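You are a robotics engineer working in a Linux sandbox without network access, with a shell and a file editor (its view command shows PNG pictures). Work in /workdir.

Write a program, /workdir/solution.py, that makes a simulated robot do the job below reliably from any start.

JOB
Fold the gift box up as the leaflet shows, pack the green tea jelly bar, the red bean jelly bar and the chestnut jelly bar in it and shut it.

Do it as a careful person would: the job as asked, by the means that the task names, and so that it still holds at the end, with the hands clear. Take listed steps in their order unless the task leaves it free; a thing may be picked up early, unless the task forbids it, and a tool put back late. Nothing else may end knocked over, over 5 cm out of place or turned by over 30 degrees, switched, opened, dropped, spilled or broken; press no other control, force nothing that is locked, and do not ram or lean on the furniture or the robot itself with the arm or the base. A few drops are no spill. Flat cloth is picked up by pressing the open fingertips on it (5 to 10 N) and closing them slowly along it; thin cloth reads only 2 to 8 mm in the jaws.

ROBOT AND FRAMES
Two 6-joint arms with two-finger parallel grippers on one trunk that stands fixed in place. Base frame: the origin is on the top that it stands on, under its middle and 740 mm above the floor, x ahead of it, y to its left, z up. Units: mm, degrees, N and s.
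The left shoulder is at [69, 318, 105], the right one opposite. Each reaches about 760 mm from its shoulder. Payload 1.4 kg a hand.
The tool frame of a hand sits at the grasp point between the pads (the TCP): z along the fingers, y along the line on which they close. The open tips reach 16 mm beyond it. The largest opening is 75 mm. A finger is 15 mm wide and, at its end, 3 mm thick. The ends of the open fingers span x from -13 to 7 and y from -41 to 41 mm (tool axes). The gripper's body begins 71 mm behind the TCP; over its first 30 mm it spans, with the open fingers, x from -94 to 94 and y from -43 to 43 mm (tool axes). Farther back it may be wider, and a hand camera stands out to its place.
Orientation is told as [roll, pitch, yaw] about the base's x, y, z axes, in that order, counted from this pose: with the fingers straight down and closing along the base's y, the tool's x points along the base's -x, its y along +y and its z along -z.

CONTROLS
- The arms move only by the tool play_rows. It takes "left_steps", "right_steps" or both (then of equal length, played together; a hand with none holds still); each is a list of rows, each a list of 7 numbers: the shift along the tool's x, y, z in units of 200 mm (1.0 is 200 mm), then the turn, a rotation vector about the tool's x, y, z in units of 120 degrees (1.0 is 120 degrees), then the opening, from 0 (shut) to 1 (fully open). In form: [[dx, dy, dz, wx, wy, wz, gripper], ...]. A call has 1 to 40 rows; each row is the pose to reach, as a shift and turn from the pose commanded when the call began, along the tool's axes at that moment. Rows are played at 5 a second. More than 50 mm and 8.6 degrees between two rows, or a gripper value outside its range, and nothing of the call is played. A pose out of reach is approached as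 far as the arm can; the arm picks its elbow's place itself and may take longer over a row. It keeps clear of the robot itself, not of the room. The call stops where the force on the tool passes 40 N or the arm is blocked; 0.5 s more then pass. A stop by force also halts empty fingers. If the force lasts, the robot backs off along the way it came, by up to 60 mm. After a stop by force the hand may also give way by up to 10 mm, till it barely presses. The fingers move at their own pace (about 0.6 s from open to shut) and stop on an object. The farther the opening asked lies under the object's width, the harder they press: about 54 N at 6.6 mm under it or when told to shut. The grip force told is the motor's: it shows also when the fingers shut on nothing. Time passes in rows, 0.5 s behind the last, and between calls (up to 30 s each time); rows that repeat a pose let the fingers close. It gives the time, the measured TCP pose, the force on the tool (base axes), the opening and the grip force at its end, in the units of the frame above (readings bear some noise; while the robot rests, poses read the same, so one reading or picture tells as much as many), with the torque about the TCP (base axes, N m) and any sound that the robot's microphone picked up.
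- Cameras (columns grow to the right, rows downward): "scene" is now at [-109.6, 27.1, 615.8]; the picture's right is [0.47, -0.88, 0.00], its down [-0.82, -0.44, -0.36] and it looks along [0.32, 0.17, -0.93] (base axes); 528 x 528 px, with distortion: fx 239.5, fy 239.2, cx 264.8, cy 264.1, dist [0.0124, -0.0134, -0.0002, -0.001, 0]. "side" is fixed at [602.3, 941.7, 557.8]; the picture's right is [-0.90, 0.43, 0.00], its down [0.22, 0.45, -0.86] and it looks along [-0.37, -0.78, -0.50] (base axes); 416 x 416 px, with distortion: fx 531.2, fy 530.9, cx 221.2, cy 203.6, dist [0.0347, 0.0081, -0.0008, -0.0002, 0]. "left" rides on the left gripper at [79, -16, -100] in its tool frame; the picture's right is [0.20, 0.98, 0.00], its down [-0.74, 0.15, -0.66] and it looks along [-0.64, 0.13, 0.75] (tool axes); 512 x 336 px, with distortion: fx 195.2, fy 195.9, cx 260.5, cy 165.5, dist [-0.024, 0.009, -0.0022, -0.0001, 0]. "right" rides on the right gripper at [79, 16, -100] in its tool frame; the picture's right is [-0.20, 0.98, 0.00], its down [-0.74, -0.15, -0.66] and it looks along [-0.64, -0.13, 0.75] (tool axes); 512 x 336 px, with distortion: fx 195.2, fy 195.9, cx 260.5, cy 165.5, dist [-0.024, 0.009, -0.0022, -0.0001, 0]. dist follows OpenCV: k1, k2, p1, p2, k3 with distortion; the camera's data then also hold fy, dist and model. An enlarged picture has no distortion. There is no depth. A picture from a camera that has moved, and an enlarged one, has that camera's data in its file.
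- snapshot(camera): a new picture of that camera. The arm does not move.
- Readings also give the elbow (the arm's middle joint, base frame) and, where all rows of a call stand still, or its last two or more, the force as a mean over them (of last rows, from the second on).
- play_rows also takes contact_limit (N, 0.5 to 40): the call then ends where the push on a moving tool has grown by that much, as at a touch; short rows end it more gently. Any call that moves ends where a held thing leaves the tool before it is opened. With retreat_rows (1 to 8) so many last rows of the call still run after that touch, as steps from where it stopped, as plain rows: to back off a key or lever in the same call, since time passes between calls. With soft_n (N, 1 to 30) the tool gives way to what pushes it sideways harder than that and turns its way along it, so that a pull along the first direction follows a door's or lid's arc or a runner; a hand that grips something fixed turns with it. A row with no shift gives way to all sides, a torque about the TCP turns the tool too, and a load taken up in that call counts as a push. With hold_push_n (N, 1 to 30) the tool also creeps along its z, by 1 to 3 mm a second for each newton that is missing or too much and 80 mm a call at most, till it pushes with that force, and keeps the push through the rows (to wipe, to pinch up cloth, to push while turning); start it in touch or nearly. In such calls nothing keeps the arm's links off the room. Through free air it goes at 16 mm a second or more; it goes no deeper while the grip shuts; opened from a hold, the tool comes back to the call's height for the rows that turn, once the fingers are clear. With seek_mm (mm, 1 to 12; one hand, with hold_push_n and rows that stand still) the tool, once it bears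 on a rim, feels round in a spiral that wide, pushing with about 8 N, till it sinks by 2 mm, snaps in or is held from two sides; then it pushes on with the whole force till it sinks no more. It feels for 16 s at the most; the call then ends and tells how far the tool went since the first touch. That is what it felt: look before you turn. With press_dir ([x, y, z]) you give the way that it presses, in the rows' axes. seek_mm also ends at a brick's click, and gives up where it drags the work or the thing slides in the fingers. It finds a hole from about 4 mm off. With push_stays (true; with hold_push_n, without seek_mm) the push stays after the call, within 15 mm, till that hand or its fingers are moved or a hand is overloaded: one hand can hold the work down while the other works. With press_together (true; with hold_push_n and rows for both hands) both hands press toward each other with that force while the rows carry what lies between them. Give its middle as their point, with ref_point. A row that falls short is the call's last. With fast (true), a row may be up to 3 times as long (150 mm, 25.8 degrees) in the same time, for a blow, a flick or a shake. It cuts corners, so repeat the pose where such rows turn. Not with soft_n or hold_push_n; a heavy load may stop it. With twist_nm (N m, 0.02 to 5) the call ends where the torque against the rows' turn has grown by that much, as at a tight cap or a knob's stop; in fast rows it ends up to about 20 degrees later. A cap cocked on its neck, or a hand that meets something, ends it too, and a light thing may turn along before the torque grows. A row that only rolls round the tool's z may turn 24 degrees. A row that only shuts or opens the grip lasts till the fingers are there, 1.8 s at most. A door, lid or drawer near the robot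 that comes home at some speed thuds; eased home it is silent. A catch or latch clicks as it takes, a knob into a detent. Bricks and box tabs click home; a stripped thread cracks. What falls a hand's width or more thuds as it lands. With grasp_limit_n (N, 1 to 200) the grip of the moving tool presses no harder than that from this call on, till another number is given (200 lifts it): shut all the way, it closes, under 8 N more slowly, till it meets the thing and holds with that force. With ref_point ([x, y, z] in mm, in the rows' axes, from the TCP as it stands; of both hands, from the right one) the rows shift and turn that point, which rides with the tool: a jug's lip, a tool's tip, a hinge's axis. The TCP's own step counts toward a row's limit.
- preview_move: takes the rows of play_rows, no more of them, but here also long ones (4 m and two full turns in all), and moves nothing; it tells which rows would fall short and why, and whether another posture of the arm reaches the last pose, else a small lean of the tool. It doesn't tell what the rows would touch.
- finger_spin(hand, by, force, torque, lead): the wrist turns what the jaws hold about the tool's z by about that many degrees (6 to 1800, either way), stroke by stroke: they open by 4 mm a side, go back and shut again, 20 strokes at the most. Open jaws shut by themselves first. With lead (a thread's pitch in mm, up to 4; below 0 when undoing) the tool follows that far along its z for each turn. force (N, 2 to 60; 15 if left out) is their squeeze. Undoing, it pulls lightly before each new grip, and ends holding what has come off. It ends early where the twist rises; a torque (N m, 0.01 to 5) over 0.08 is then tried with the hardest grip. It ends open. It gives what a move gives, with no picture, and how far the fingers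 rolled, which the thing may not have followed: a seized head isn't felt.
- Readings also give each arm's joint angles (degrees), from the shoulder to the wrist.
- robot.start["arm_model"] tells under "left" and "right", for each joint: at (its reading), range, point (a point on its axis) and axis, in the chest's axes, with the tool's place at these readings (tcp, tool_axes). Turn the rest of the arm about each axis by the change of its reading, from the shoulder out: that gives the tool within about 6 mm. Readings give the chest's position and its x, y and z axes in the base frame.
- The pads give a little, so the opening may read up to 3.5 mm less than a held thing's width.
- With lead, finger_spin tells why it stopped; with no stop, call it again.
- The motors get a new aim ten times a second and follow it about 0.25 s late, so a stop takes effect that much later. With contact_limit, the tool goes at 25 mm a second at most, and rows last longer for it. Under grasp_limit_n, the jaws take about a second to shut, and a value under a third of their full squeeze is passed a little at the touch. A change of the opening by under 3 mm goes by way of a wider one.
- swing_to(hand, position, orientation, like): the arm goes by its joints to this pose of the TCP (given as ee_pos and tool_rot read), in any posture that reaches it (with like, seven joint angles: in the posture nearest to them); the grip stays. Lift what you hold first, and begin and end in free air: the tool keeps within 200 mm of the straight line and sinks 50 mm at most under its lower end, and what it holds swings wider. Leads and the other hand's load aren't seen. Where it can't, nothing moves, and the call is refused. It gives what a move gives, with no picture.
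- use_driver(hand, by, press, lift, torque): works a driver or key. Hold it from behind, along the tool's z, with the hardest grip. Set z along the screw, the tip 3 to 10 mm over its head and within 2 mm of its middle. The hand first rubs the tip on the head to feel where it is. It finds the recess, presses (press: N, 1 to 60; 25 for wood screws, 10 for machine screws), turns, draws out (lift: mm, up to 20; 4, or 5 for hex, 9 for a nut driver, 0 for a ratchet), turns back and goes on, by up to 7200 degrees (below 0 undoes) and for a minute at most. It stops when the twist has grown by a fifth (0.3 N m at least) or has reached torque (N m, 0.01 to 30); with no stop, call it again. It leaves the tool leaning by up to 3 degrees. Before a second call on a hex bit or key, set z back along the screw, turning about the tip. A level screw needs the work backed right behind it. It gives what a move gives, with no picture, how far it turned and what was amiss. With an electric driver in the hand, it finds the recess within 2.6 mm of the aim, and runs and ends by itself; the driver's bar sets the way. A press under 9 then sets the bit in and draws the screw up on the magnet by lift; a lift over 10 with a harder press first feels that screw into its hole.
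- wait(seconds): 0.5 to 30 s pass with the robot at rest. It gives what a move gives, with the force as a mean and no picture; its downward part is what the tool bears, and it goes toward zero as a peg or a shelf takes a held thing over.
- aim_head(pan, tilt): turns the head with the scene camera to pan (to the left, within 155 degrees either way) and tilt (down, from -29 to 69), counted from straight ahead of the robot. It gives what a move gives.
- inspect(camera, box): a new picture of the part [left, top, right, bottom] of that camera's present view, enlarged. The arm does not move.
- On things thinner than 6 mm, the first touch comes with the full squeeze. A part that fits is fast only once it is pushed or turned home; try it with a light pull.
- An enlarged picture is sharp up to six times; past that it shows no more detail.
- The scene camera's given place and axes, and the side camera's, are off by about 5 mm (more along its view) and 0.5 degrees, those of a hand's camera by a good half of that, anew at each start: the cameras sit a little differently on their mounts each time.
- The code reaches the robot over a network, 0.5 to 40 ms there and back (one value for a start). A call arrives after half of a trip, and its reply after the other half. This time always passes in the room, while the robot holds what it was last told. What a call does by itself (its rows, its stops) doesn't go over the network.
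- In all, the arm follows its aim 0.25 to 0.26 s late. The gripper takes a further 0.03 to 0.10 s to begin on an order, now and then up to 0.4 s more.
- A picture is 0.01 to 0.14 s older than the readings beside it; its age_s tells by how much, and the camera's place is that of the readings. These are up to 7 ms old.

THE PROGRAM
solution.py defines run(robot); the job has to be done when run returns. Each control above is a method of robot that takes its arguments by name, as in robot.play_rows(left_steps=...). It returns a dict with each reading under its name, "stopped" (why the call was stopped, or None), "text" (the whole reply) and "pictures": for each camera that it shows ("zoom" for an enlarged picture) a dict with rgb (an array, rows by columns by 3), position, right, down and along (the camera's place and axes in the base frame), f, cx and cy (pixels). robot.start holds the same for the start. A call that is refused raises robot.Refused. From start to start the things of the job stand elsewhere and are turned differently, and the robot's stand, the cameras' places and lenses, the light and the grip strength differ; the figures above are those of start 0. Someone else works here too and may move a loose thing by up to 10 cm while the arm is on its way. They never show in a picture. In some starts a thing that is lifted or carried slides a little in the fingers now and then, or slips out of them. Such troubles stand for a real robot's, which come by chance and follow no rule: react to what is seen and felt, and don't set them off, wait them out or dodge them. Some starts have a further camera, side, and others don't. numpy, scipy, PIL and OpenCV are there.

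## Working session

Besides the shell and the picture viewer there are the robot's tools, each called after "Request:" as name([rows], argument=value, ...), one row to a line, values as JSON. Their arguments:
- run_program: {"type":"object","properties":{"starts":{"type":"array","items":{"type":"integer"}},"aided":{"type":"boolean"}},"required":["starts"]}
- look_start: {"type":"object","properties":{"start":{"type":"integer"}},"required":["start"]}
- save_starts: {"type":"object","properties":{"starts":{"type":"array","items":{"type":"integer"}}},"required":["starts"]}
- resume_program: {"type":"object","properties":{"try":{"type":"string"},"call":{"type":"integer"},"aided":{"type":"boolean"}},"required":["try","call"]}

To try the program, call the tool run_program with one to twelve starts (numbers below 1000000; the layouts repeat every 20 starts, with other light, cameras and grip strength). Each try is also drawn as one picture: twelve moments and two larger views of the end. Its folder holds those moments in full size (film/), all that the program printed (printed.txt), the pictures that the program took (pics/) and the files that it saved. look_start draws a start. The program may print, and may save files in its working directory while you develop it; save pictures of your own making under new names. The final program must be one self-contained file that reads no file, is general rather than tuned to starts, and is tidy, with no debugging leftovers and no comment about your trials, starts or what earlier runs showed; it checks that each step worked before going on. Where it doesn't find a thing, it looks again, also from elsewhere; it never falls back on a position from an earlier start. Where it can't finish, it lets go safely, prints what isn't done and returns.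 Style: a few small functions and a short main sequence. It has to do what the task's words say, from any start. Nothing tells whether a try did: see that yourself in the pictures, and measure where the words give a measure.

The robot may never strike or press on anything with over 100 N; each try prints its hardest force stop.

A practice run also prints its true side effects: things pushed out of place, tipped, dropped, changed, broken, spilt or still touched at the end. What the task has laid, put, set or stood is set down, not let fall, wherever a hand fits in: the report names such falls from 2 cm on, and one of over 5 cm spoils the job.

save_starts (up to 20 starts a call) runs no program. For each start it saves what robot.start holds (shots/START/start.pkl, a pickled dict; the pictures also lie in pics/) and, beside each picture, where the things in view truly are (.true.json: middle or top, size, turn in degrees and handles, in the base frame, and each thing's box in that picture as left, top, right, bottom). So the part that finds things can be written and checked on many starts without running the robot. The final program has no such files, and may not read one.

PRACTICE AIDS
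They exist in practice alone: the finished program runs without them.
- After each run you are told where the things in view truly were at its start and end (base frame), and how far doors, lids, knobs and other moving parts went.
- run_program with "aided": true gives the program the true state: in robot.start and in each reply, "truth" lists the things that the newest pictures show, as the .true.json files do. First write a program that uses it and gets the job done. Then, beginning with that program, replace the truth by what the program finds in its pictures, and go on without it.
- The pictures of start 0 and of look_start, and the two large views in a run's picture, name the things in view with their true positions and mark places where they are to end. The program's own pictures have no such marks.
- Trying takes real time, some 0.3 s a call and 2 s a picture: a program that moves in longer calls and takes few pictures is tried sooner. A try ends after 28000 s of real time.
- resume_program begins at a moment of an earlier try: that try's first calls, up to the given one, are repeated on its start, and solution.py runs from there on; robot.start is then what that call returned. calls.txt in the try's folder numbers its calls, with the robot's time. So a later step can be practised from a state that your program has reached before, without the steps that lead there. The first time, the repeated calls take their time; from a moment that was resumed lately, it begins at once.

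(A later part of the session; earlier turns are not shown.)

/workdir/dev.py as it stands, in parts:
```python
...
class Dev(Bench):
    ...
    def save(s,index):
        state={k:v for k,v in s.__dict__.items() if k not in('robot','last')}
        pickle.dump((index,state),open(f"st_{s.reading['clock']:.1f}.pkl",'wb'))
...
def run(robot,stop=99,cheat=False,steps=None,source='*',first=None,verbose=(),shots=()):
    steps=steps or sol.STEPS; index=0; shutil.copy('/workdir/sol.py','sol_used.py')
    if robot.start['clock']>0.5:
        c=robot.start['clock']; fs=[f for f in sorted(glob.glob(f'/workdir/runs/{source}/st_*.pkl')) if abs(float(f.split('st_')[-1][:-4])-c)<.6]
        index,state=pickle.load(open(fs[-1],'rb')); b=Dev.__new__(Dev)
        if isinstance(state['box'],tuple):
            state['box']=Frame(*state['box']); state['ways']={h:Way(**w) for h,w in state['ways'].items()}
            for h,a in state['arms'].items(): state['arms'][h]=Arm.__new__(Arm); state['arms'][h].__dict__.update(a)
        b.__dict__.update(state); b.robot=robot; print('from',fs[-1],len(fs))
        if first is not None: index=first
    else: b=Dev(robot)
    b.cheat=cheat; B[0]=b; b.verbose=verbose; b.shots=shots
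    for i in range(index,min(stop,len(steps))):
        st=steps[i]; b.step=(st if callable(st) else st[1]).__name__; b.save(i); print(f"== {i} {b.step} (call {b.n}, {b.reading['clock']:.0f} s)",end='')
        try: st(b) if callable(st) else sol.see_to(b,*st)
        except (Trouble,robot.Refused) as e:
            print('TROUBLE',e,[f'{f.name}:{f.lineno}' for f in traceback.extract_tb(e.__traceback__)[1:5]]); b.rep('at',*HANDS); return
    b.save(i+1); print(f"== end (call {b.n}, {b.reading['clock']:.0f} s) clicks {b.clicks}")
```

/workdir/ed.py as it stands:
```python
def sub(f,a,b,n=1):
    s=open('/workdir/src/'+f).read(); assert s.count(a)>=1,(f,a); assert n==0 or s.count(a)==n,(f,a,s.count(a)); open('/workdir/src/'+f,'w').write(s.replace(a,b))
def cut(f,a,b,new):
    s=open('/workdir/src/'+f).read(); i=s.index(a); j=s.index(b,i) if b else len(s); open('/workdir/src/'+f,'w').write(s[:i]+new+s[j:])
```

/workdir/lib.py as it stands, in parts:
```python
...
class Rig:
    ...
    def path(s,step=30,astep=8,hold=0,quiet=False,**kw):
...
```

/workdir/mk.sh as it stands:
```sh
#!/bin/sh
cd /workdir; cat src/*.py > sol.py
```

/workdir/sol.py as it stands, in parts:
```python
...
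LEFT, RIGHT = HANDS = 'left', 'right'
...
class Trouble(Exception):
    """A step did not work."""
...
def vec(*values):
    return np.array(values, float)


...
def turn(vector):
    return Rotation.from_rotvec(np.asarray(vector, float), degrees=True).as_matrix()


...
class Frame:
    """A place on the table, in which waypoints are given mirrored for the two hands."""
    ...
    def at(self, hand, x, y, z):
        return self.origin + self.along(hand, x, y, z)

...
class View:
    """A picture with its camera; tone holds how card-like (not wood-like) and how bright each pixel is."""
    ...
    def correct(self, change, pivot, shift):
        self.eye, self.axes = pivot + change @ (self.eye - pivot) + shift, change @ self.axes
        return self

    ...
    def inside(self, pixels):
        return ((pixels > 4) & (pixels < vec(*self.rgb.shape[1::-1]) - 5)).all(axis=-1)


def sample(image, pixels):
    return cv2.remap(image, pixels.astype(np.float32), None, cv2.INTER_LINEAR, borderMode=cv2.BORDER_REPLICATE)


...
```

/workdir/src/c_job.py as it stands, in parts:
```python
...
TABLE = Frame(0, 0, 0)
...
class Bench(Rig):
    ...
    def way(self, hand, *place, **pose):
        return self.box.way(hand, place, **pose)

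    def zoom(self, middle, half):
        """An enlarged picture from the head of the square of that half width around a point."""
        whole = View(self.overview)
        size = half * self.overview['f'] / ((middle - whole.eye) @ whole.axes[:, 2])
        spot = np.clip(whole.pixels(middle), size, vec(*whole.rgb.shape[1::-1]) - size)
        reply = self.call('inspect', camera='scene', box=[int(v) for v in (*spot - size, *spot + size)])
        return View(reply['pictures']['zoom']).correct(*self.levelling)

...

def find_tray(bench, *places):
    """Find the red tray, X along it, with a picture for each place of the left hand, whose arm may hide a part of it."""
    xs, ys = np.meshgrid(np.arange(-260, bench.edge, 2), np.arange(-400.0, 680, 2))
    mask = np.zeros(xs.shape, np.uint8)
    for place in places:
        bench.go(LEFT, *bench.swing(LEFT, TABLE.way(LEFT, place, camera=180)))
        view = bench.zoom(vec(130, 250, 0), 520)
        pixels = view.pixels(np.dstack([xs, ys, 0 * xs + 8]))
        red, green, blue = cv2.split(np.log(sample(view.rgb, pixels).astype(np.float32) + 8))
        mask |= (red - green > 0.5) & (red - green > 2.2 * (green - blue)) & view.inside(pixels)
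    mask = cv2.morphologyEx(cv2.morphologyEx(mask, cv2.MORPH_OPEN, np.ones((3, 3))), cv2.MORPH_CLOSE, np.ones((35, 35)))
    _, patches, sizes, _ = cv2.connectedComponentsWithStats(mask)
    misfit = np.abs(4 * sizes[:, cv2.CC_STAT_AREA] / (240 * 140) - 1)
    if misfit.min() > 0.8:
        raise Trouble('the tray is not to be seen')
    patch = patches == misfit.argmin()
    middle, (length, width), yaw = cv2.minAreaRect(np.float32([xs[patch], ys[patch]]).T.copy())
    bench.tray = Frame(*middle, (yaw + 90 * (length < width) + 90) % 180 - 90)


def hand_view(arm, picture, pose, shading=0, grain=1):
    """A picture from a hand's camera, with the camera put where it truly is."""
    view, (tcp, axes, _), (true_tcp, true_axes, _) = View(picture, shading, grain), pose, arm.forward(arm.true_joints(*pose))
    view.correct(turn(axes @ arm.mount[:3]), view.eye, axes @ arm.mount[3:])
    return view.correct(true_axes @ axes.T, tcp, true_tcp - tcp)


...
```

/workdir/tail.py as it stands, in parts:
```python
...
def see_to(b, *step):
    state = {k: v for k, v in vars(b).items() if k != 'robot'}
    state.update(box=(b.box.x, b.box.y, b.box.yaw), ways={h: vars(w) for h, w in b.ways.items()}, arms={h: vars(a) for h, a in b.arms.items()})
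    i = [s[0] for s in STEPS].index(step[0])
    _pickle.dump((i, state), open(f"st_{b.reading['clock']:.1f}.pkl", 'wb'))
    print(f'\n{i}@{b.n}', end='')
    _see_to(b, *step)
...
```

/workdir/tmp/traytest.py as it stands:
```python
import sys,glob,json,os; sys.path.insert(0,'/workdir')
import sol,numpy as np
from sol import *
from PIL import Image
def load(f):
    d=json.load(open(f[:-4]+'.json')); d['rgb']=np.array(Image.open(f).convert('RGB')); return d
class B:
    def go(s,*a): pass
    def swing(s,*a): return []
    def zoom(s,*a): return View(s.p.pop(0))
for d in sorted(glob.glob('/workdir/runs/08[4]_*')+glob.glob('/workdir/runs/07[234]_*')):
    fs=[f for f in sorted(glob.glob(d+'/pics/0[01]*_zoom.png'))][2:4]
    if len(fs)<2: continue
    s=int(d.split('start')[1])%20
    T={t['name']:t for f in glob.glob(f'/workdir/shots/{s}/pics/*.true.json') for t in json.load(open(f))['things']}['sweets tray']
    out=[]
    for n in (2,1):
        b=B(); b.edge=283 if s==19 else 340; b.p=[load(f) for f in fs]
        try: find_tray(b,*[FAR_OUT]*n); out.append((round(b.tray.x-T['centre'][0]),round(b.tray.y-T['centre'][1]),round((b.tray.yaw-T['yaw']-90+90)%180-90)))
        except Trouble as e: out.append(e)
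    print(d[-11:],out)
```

View /workdir/tmp/a.png

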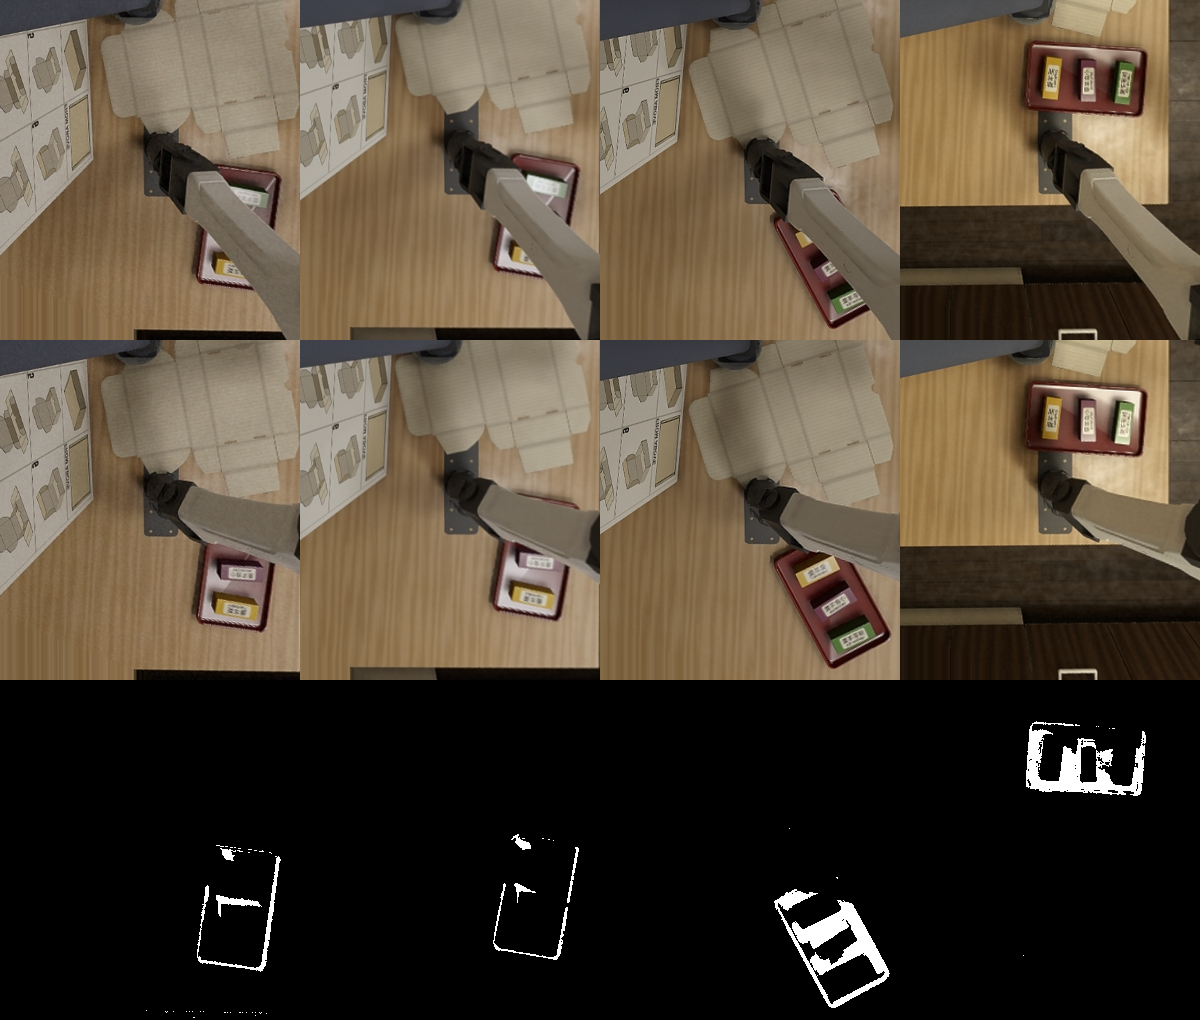

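```bash
cd /workdir && python3 - <<'E'
from ed import *
cut('c_job.py','def find_tray','def hand_view','''def find_tray(bench, *places):
    """Find the tray by its red rim, in a picture for each place of the left hand, whose arm may hide a part of it."""
    xs, ys = np.meshgrid(np.arange(-260, bench.edge, 2), np.arange(-400.0, 680, 2))
    mask, matches = np.zeros(xs.shape, bool), []
    for place in places:
        bench.go(LEFT, *bench.swing(LEFT, TABLE.way(LEFT, place, camera=180)))
        view = bench.zoom(vec(130, 250, 0), 520)
        pixels = view.pixels(np.dstack([xs, ys, 0 * xs + 8]))
        red, green, blue = cv2.split(np.log(sample(view.rgb, pixels).astype(np.float32) + 8))
        mask |= (red - green > 0.5) & (red - green > 2.2 * (green - blue)) & view.inside(pixels)
    for yaw in range(-90, 90, 2):
        local = np.dstack(np.meshgrid(*[np.arange(-154, 155, 2)] * 2)) @ turn([0, 0, yaw])[:2, :2]
        out = (np.abs(local) - (118, 68)).max(axis=-1)
        rim = np.exp(-(out / 4) ** 2) - 0.7 * np.exp(-((out - 10) / 4) ** 2)
        _, score, _, (column, row) = cv2.minMaxLoc(cv2.filter2D(np.float32(mask), -1, rim, borderType=cv2.BORDER_CONSTANT))
        matches.append((score, xs[row, column], ys[row, column], yaw))
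    score, *place = max(matches)
    if score < 50:
        raise Trouble('the tray is not to be seen')
    bench.tray = Frame(*place)


''')
E
sed -i 's/    if score < 50:/    print(round(score),end=" ")\n&/' src/c_job.py; ./mk.sh; sed -i '/print(round(score)/d' src/c_job.py; time python3 tmp/traytest.py; ./mk.sh
```

```text
728 505 072_start42 [(0, 11, 0), (2, 9, 0)]
626 591 072_start44 [(-1, -9, 0), (1, 65, -90)]
834 585 072_start49 [(8, 10, 0), (8, 10, 0)]
790 548 072_start51 [(-9, 7, 0), (-7, 7, 0)]
630 345 072_start53 [(1, -3, 1), (1, -3, 1)]
518 325 072_start56 [(-10, -15, 0), (-10, -17, -2)]
652 408 073_start41 [(-5, -12, 0), (-1, -12, -2)]
735 494 073_start42 [(0, 11, 0), (0, 9, 0)]
616 593 073_start44 [(-1, -9, 0), (1, 65, -90)]
546 426 073_start46 [(-2, -18, 0), (0, -18, 0)]
430 254 073_start48 [(0, -11, 0), (0, -11, -2)]
664 393 073_start50 [(4, 5, -1), (4, 5, -1)]
799 585 073_start54 [(7, 5, 0), (9, 3, 0)]
564 393 074_start43 [(-8, -3, 0), (-70, 35, -90)]
659 362 074_start45 [(1, 7, -1), (3, 17, -1)]
636 400 074_start47 [(9, 8, 0), (9, 8, 0)]
415 249 074_start48 [(0, -11, 0), (0, -11, -2)]
667 393 074_start50 [(4, 5, -1), (4, 5, -1)]
495 475 074_start59 [(-4, -10, -2), (-4, -12, -2)]
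605 342 084_start60 [(7, 5, 0), (9, 5, -2)]
675 453 084_start61 [(-1, 2, 2), (1, 2, -2)]
737 480 084_start62 [(2, 3, 0), (2, 3, -2)]
723 505 084_start63 [(-6, 7, 0), (-6, 7, 0)]
651 555 084_start64 [(11, -9, 0), (-63, -13, -90)]
521 326 084_start65 [(-11, -7, -1), (-11, 5, -1)]
817 456 084_start66 [(8, 16, 0), (8, 14, 0)]
593 397 084_start67 [(1, -6, 0), (3, -6, 0)]
448 329 084_start68 [(-8, -7, -2), (-8, -1, -2)]
804 562 084_start69 [(-2, 2, 0), (-2, 2, 0)]
real	1m19.647s
user	1m19.178s
sys	0m0.740s
```

```bash
cd /workdir && cat > tmp/traytest3.py <<'E'
import sys,glob,json,os,pickle; sys.path.insert(0,'/workdir')
import sol,numpy as np
from sol import *
from PIL import Image
def load(f):
    d=json.load(open(f[:-4]+'.json')); d['rgb']=np.array(Image.open(f).convert('RGB')); return d
i,s=pickle.load(open('/workdir/runs/074_start59/st_62.6.pkl','rb'))
fs=sorted(glob.glob('/workdir/runs/074_start59/pics/0[01]*_zoom.png'))[2:4]
class B:
    edge=283
    def go(s,*a): pass
    def swing(s,*a): return []
    def zoom(q,*a): return View(load(fs[0])).correct(*s['levelling'])
b=B(); find_tray(b,0); print(vars(b.tray))
xs, ys = np.meshgrid(np.arange(-30, 270, .5), np.arange(60.0, 260, .5))
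view=b.zoom(); pixels = view.pixels(np.dstack([xs, ys, 0 * xs + 8])); im=sample(view.rgb, pixels)
red, green, blue = cv2.split(np.log(im.astype(np.float32) + 8))
m=np.dstack([((red - green > 0.5) & (red - green > 2.2 * (green - blue)))*200]*3).astype(np.uint8)
d=np.dstack([np.clip((red-green)*200,0,255)]*3).astype(np.uint8); e=np.dstack([np.clip((red-2*green+blue)*200+60,0,255)]*3).astype(np.uint8)
for f,c in ((b.tray,(0,255,0)),(Frame(120-10.7,162-4,4),(0,128,255))):
    P=np.int32([(f.at(LEFT,x,y,0)[:2]-(-30,60))*2 for x,y in ((120,70),(120,-70),(-120,-70),(-120,70))])
    for I in (im,m): cv2.polylines(I,[P],True,c,1)
Image.fromarray(np.vstack([np.hstack([im,m]),np.hstack([d,e])])).save('/workdir/tmp/a.png')
E
python3 tmp/traytest3.py
```

```text
Traceback (most recent call last):
  File "/workdir/tmp/traytest3.py", line 14, in <module>
    b=B(); find_tray(b,0); print(vars(b.tray))
           ~~~~~~~~~^^^^^
  File "/workdir/sol.py", line 675, in find_tray
    bench.go(LEFT, *bench.swing(LEFT, TABLE.way(LEFT, place, camera=180)))
                                      ~~~~~~~~~^^^^^^^^^^^^^^^^^^^^^^^^^
  File "/workdir/sol.py", line 114, in way
    return Way(self.at(hand, *place), self.axes @ axes, width, self.along(hand, *force), side * pad)
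               ~~~~~~~^^^^^^^^^^^^^^
TypeError: Value after * must be an iterable, not int
```

View /workdir/tmp/a.png

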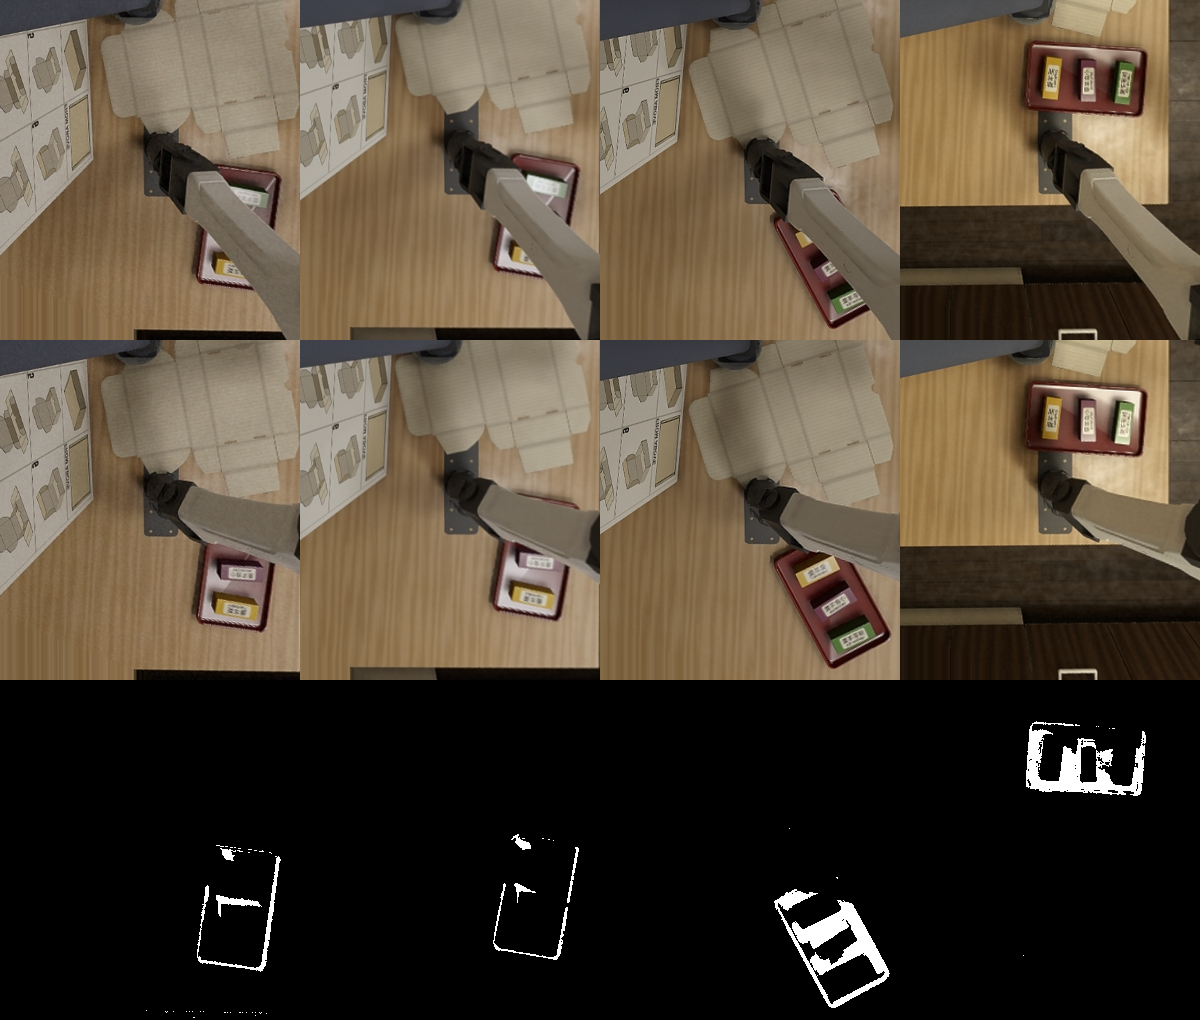

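```bash
cd /workdir && sed -i 's/find_tray(b,0)/find_tray(b,FAR_OUT)/' tmp/traytest3.py && rm tmp/a.png && python3 tmp/traytest3.py
```

```text
{'x': np.int64(116), 'y': np.float64(152.0), 'yaw': 2, 'origin': array([116., 152.,   0.]), 'axes': array([[ 0.99939083, -0.0348995 ,  0.        ],
       [ 0.0348995 ,  0.99939083,  0.        ],
       [ 0.        ,  0.        ,  1.        ]])}
```

View /workdir/tmp/a.png

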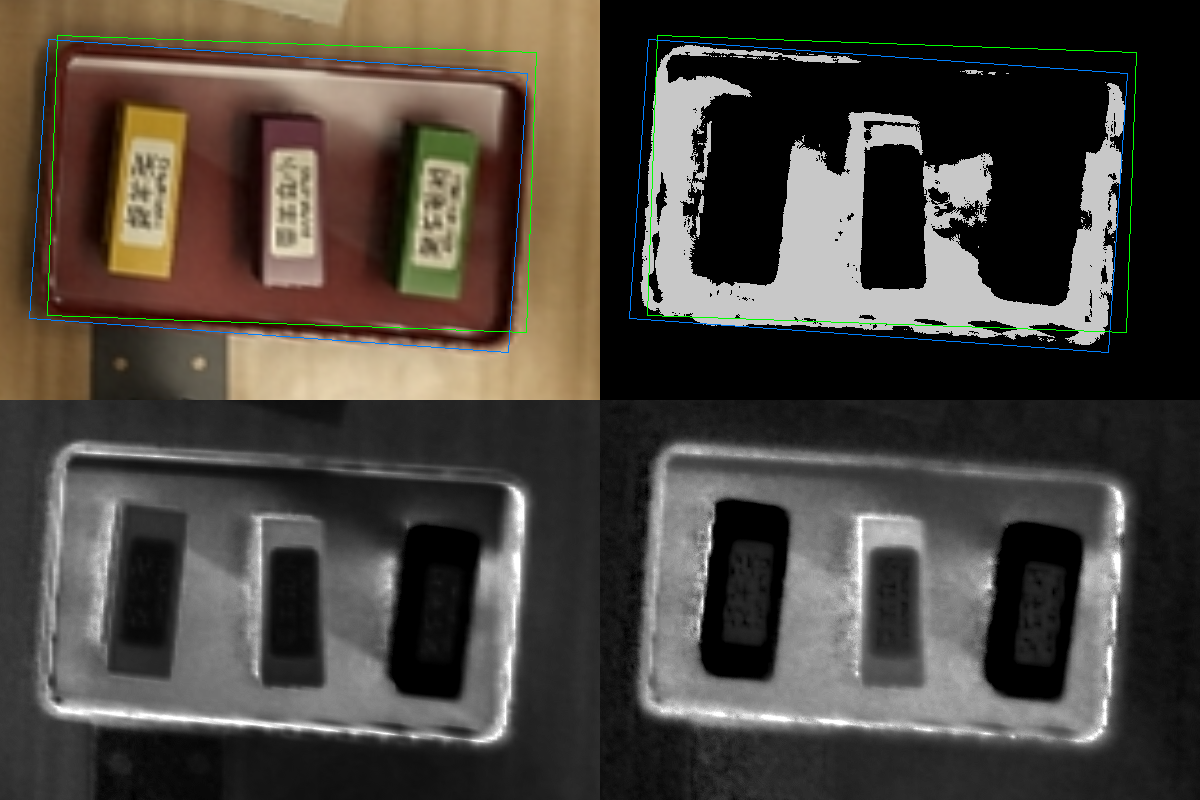

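```bash
cd /workdir && python3 - <<'E'
from ed import *
sub('c_job.py',"    mask, matches = np.zeros(xs.shape, bool), []","    redness, matches = np.zeros(xs.shape), []")
sub('c_job.py',"        mask |= (red - green > 0.5) & (red - green > 2.2 * (green - blue)) & view.inside(pixels)","        redness = np.maximum(redness, np.minimum(red - 2 * green + blue, 1) * view.inside(pixels))")
sub('c_job.py',"np.float32(mask)","redness")
sub('c_job.py',"(118, 68)","(114, 65)")
sub('c_job.py',"np.exp(-(out / 4) ** 2) - 0.7 * np.exp(-((out - 10) / 4) ** 2)","np.exp(-(out / 3) ** 2) - np.exp(-((out - 8) / 3) ** 2)")
sub('c_job.py',"range(-90, 90, 2)","np.arange(-90, 90, 1.5)")
E
sed -i 's/    if score < 50:/    print(round(score),end=" ")\n&/' src/c_job.py; ./mk.sh; sed -i '/print(round(score)/d' src/c_job.py; sed -i 's/for n in (2,1):/for n in (2,):/' tmp/traytest.py; time python3 tmp/traytest.py | tr '\n' ';'; python3 tmp/traytest3.py | head -1; ./mk.sh
```

```text
415 072_start42 [(0, 11, 0)];496 072_start44 [(-3, -7, 0)];364 072_start49 [(8, 12, 0)];460 072_start51 [(-7, 9, 1)];386 072_start53 [(3, -1, 2)];409 072_start56 [(-10, -13, 0)];444 073_start41 [(-5, -8, 0)];414 073_start42 [(0, 11, 0)];494 073_start44 [(-3, -5, 0)];501 073_start46 [(-2, -12, 0)];349 073_start48 [(0, -7, 0)];429 073_start50 [(6, 9, 0)];414 073_start54 [(9, 7, -1)];409 074_start43 [(-8, 1, 0)];428 074_start45 [(3, 11, 0)];361 074_start47 [(11, 12, 0)];337 074_start48 [(0, -7, 0)];430 074_start50 [(6, 9, 0)];396 074_start59 [(-10, -6, 0)];323 084_start60 [(9, 9, 0)];490 084_start61 [(-1, 6, 0)];376 084_start62 [(2, 5, 0)];357 084_start63 [(-6, 13, 0)];463 084_start64 [(9, -5, 0)];423 084_start65 [(-9, -3, 0)];457 084_start66 [(10, 20, 0)];458 084_start67 [(1, -4, 0)];354 084_start68 [(-6, -5, 0)];400 084_start69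 [(-2, 4, 0)];368 {'x': np.int64(112), 'y': np.float64(158.0), 'yaw': np.float64(4.5), 'origin': array([112., 158.,   0.]), 'axes': array([[ 0.99691733, -0.0784591 ,  0.        ],
real	0m53.586s
user	0m53.424s
sys	0m0.408s
```

```bash
cd /workdir && sed -i 's/if score < 50:/if score < 150:/' src/c_job.py && python3 - <<'E'
s=open('tail.py').read()
s=s.replace("    state.update(box=(b.box.x, b.box.y, b.box.yaw), ways","    state.update({k: (v.x, v.y, v.yaw) for k, v in state.items() if isinstance(v, Frame)}, ways")
open('tail.py','w').write(s)
s=open('dev.py').read()
s=s.replace("state['box']=Frame(*state['box']); ","state.update({k:Frame(*state[k]) for k in ('box','tray','tray_home') if state[k] is not None}); ")
open('dev.py','w').write(s)
E
./mk.sh && cat sol.py tail.py > solution.py && python3 -m pyflakes sol.py 2>&1 | head; python3 dry2.py 19 10 | cut -c1-160
```

```text
python3.13: No module named pyflakes
   pick green tea (27, 0) 52 [-0.1  0.9]
   pick red bean (27, 0) 28 [0.  0.9]
   pick chestnut (-9, 12) 1 [-0.1  1. ]
   pick chestnut (27, 0) 37 [-0.9  0. ]
start 19 sim s 617 calls 275
   pick green tea (27, 0) 66 [-0.9 -0.1]
   pick red bean (27, 0) 43 [-0.9  0. ]
   pick chestnut (-9, 0) 25 [-1.  -0.1]
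   pick chestnut (27, 0) 34 [-0.9 -0. ]
start 10 sim s 548 calls 243
```

Request:
run_program(starts=[70,71,72,73,74,75,76,77,78,79])

```text
start 70: the program ran to its end; ended at 900 s after 380 calls; force stops 0; side effects: none; picture: runs/085_start70/film.png
truly, at the start (base frame, mm): gift box middle [208.0, 73.0, 1.0], turned 68.0 degrees; green tea jelly bar middle [220.0, 541.0, 13.0], turned -174.0 degrees; gift box inside top [205.0, 75.0, 2.0], turned 68.0 degrees; red bean jelly bar middle [224.0, 469.0, 13.0], turned 179.0 degrees; chestnut jelly bar middle [228.0, 397.0, 13.0], turned -175.0 degrees; sweets tray middle [224.0, 469.0, 6.0], turned -177.0 degrees; gift box left front ear middle [239.0, -66.0, 1.0], turned to -0.0 degrees (shut 90.0, open 0.0); gift box left inner wall middle [142.0, -92.0, 1.0], turned to 0.0 degrees (shut 90.0, open 0.0); gift box left wall top middle [152.0, -66.0, 1.0], turned to 0.0 degrees (shut 90.0, open 0.0); gift box left outer wall middle [163.0, -40.0, 1.0], turned to -0.0 degrees (shut 90.0, open 0.0); gift box front wall middle [284.0, 42.0, 1.0], turned to 0.0 degrees (shut 90.0, open 0.0); gift box right inner wall middle [275.0, 238.0, 1.0], turned to 0.0 degrees (shut 90.0, open 0.0); gift box right lid wing middle [95.0, 234.0, 1.0], turned to 0.0 degrees (shut 90.0, open 0.0); gift box right back ear middle [178.0, 213.0, 1.0], turned to 0.0 degrees (shut 90.0, open 0.0); gift box right wall top middle [265.0, 212.0, 1.0], turned to 0.0 degrees (shut 90.0, open 0.0); gift box left back ear middle [90.0, -6.0, 1.0], turned to 0.0 degrees (shut 90.0, open 0.0)
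truly, at the end (base frame, mm): gift box middle [258.0, -37.0, 1.0], turned -90.0 degrees; green tea jelly bar middle [266.0, -80.0, 11.0], turned 180.0 degrees; gift box inside top [262.0, -37.0, 2.0], turned -90.0 degrees; red bean jelly bar middle [265.0, -39.0, 11.0], turned 179.0 degrees; chestnut jelly bar middle [271.0, 1.0, 11.0], turned 179.0 degrees; gift box right wall top middle [257.0, -130.0, 53.0], turned to 89.7 degrees (shut 90.0, open 0.0); gift box right back ear middle [288.0, -131.0, 25.0], turned to 89.5 degrees (shut 90.0, open 0.0); gift box right outer wall middle [257.0, -133.0, 27.0], turned to 89.5 degrees (shut 90.0, open 0.0); gift box right inner wall middle [257.0, -128.0, 28.0], turned to 89.5 degrees (shut 90.0, open 0.0); gift box right lid wing middle [255.0, -123.0, 34.0], turned to 94.0 degrees (shut 90.0, open 0.0); gift box right front ear middle [225.0, -130.0, 26.0], turned to 89.5 degrees (shut 90.0, open 0.0); gift box left wall top middle [259.0, 57.0, 53.0], turned to 89.1 degrees (shut 90.0, open 0.0); gift box left outer wall middle [259.0, 59.0, 27.0], turned to 89.5 degrees (shut 90.0, open 0.0); gift box left back ear middle [290.0, 57.0, 25.0], turned to 89.5 degrees (shut 90.0, open 0.0); gift box lid middle [258.0, -37.0, 53.0], turned to 89.0 degrees (shut 90.0, open 0.0); gift box left inner wall middle [259.0, 54.0, 28.0], turned to 90.1 degrees (shut 90.0, open 0.0)
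truly, parts that move: gift box left front ear turns from 90 (shut) to 0 (open) degrees: -0 at the start, -14.4 to 148.7 on the way, 89.5 at the end; gift box left inner wall turns from 90 (shut) to 0 (open) degrees: 0 at the start, 0 to 108 on the way, 90.1 at the end; gift box left wall top turns from 90 (shut) to 0 (open) degrees: 0 at the start, -0.7 to 100.8 on the way, 89.1 at the end; gift box left outer wall turns from 90 (shut) to 0 (open) degrees: -0 at the start, -0.6 to 90.5 on the way, 89.5 at the end; gift box front wall turns from 90 (shut) to 0 (open) degrees: 0 at the start, 0 to 144.7 on the way, 89.4 at the end; gift box right inner wall turns from 90 (shut) to 0 (open) degrees: 0 at the start, 0 to 97.1 on the way, 89.5 at the end; gift box right lid wing turns from 90 (shut) to 0 (open) degrees: 0 at the start, 0 to 172 on the way, 94 at the end; gift box right back ear turns from 90 (shut) to 0 (open) degrees: 0 at the start, -23.7 to 144.5 on the way, 89.5 at the end

0@2 (208,70,158) -0 -1 1 (208,70,158) -0 -1 2
1@48 (208,70,158) -1 -1 1
2@52 (275,46,155) 0 -1 1 (285,45,155) -0 -1 1 (283,46,155) 87 -0 0 =87
3@87 (239,6,-68) 87 1 -1 (241,3,-0) 86 0 0 (241,2,-0) 87 0 -0
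4@109 (240,2,-0) 86 90 2 =90
5@122 (268,2,-0) 87 76 0 =87 =89
6@141 (268,2,0) 87 76 -0 =88 =85
7@159 (268,3,1) 90 89 1 =89 =90 =90
8@188 (267,2,1) 89 88 1 =90 =90 =90
9@214 (267,2,1) 89 88 1
10@218 (267,2,1) 89 88 1
11@249 (267,2,1) 89 88 1
12@269 (267,2,1) 89 88 1
13@304 (267,2,1) 89 88 1
14@308 (265,5,1) 90 88 -1 =95
15@322 (265,4,0) 89 86 -1 =96
16@336 (260,-39,0) 90 85 -18 =73 =-18
17@352 (260,-39,0) 90 87 5 (260,-38,-0) 98 86 95 =95
18@372 (258,-39,-0) 91 91 90 =90The box is folded, packed and shut.

start 71: the program ran to its end; ended at 847 s after 357 calls; force stops 0; side effects: none; picture: runs/085_start71/film.png
truly, at the start (base frame, mm): gift box middle [201.0, 118.0, 1.0], turned 109.0 degrees; green tea jelly bar middle [83.0, 497.0, 13.0], turned -103.0 degrees; gift box inside top [197.0, 116.0, 2.0], turned 109.0 degrees; red bean jelly bar middle [153.0, 477.0, 13.0], turned -110.0 degrees; chestnut jelly bar middle [222.0, 458.0, 13.0], turned -104.0 degrees; gift box right front ear middle [237.0, 256.0, 1.0], turned to -0.0 degrees (shut 90.0, open 0.0); gift box front wall middle [278.0, 145.0, 1.0], turned to 0.0 degrees (shut 90.0, open 0.0); gift box right outer wall middle [160.0, 233.0, 1.0], turned to 0.0 degrees (shut 90.0, open 0.0); gift box right wall top middle [151.0, 259.0, 1.0], turned to 0.0 degrees (shut 90.0, open 0.0); gift box right inner wall middle [142.0, 286.0, 1.0], turned to 0.0 degrees (shut 90.0, open 0.0); gift box left front ear middle [316.0, 33.0, 1.0], turned to -0.0 degrees (shut 90.0, open 0.0); gift box left inner wall middle [260.0, -50.0, 1.0], turned to 0.0 degrees (shut 90.0, open 0.0); sweets tray middle [153.0, 477.0, 6.0], turned -106.0 degrees; gift box left wall top middle [250.0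, -24.0, 1.0], turned to 0.0 degrees (shut 90.0, open 0.0); gift box right back ear middle [86.0, 202.0, 1.0], turned to 0.0 degrees (shut 90.0, open 0.0); gift box left outer wall middle [241.0, 3.0, 1.0], turned to -0.0 degrees (shut 90.0, open 0.0)
truly, at the end (base frame, mm): gift box middle [252.0, -44.0, 1.0], turned -90.0 degrees; green tea jelly bar middle [263.0, -88.0, 11.0], turned 180.0 degrees; gift box inside top [256.0, -44.0, 2.0], turned -90.0 degrees; red bean jelly bar middle [264.0, -50.0, 11.0], turned -175.0 degrees; chestnut jelly bar middle [255.0, -5.0, 11.0], turned -180.0 degrees; gift box right wall top middle [251.0, -138.0, 53.0], turned to 89.4 degrees (shut 90.0, open 0.0); gift box right back ear middle [283.0, -138.0, 26.0], turned to 89.5 degrees (shut 90.0, open 0.0); gift box right outer wall middle [251.0, -140.0, 27.0], turned to 89.5 degrees (shut 90.0, open 0.0); gift box right inner wall middle [251.0, -135.0, 28.0], turned to 89.8 degrees (shut 90.0, open 0.0); gift box right lid wing middle [250.0, -130.0, 34.0], turned to 93.9 degrees (shut 90.0, open 0.0); gift box right front ear middle [219.0, -137.0, 26.0], turned to 89.5 degrees (shut 90.0, open 0.0); gift box left wall top middle [252.0, 50.0, 53.0], turned to 88.2 degrees (shut 90.0, open 0.0); gift box left back ear middle [284.0, 49.0, 26.0], turned to 89.5 degrees (shut 90.0, open 0.0); gift box left outer wall middle [252.0, 52.0, 27.0], turned to 89.5 degrees (shut 90.0, open 0.0); gift box left inner wall middle [252.0, 47.0, 28.0], turned to 91.0 degrees (shut 90.0, open 0.0); gift box lid middle [253.0, -44.0, 53.0], turned to 90.2 degrees (shut 90.0, open 0.0)
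truly, parts that move: gift box right front ear turns from 90 (shut) to 0 (open) degrees: -0 at the start, -14.5 to 149.9 on the way, 89.5 at the end; gift box front wall turns from 90 (shut) to 0 (open) degrees: 0 at the start, 0 to 144.7 on the way, 89.7 at the end; gift box right outer wall turns from 90 (shut) to 0 (open) degrees: 0 at the start, 0 to 90.5 on the way, 89.5 at the end; gift box right wall top turns from 90 (shut) to 0 (open) degrees: 0 at the start, -0.1 to 102 on the way, 89.4 at the end; gift box right inner wall turns from 90 (shut) to 0 (open) degrees: 0 at the start, -0.1 to 104.9 on the way, 89.8 at the end; gift box left front ear turns from 90 (shut) to 0 (open) degrees: -0 at the start, -14.5 to 153.7 on the way, 89.5 at the end; gift box left inner wall turns from 90 (shut) to 0 (open) degrees: 0 at the start, 0 to 105.3 on the way, 91 at the end; gift box left wall top turns from 90 (shut) to 0 (open) degrees: 0 at the start, -0.8 to 100.9 on the way, 88.2 at the end

0@2 (197,122,-161) -1 -0 -1 (198,122,-161) -1 -0 -1
1@48 (197,122,-161) -1 -1 -0
2@52 (270,66,-161) -1 -0 -0 (268,65,-160) 89 -1 1 =89
3@77 (238,2,-68) 88 -1 1 (236,0,-0) 87 -0 0 (236,0,-0) 87 0 -0
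4@98 (236,-1,-0) 87 89 2 =89
5@111 (267,2,-0) 87 76 -0 =90 =88
6@130 (266,1,0) 88 79 -1 =87 =87
7@148 !#161 stopped in row 2 (right hand): the held thing left the tool; the comma
 (265,2,-0) 90 89 1 =89 =90 =90
8@174 !#184 stopped in row 2 (left hand): the held thing left the tool; the comman
 (266,-1,-0) 90 89 1 =90 =90 =90
9@197 (266,-1,-0) 91 89 1
10@201 (266,-1,-0) 90 89 1
11@230 (266,-4,0) 91 89 1
12@259 (266,-4,0) 91 89 1
13@281 (266,-4,0) 90 89 1
14@285 (265,-3,0) 91 90 -1 =95
15@299 (265,-4,0) 91 89 -2 =96
16@313 (256,-39,-0) 91 85 -17 =73 =-17
17@329 (256,-39,0) 90 89 2 (250,-39,-1) 97 86 95 =95
18@349 (247,-39,-1) 93 90 91 =91The box is folded, packed and shut.

start 72: the program ran to its end; ended at 859 s after 361 calls; force stops 0; side effects: none; picture: runs/085_start72/film.png
truly, at the start (base frame, mm): gift box middle [205.0, 58.0, 1.0], turned 67.0 degrees; green tea jelly bar middle [173.0, 409.0, 13.0], turned -5.0 degrees; gift box inside top [202.0, 60.0, 2.0], turned 67.0 degrees; red bean jelly bar middle [182.0, 480.0, 13.0], turned -12.0 degrees; chestnut jelly bar middle [192.0, 551.0, 13.0], turned -6.0 degrees; gift box right inner wall middle [274.0, 223.0, 1.0], turned to 0.0 degrees (shut 90.0, open 0.0); gift box right wall top middle [263.0, 197.0, 1.0], turned to 0.0 degrees (shut 90.0, open 0.0); gift box right front ear middle [325.0, 136.0, 1.0], turned to -0.0 degrees (shut 90.0, open 0.0); gift box right outer wall middle [252.0, 171.0, 1.0], turned to 0.0 degrees (shut 90.0, open 0.0); gift box right back ear middle [176.0, 198.0, 1.0], turned to 0.0 degrees (shut 90.0, open 0.0); gift box left front ear middle [234.0, -82.0, 1.0], turned to -0.0 degrees (shut 90.0, open 0.0); sweets tray middle [182.0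, 480.0, 6.0], turned -8.0 degrees; gift box front wall middle [281.0, 27.0, 1.0], turned to 0.0 degrees (shut 90.0, open 0.0); gift box right lid wing middle [94.0, 220.0, 1.0], turned to 0.0 degrees (shut 90.0, open 0.0); gift box left inner wall middle [137.0, -106.0, 1.0], turned to 0.0 degrees (shut 90.0, open 0.0); gift box left wall top middle [147.0, -81.0, 1.0], turned to 0.0 degrees (shut 90.0, open 0.0)
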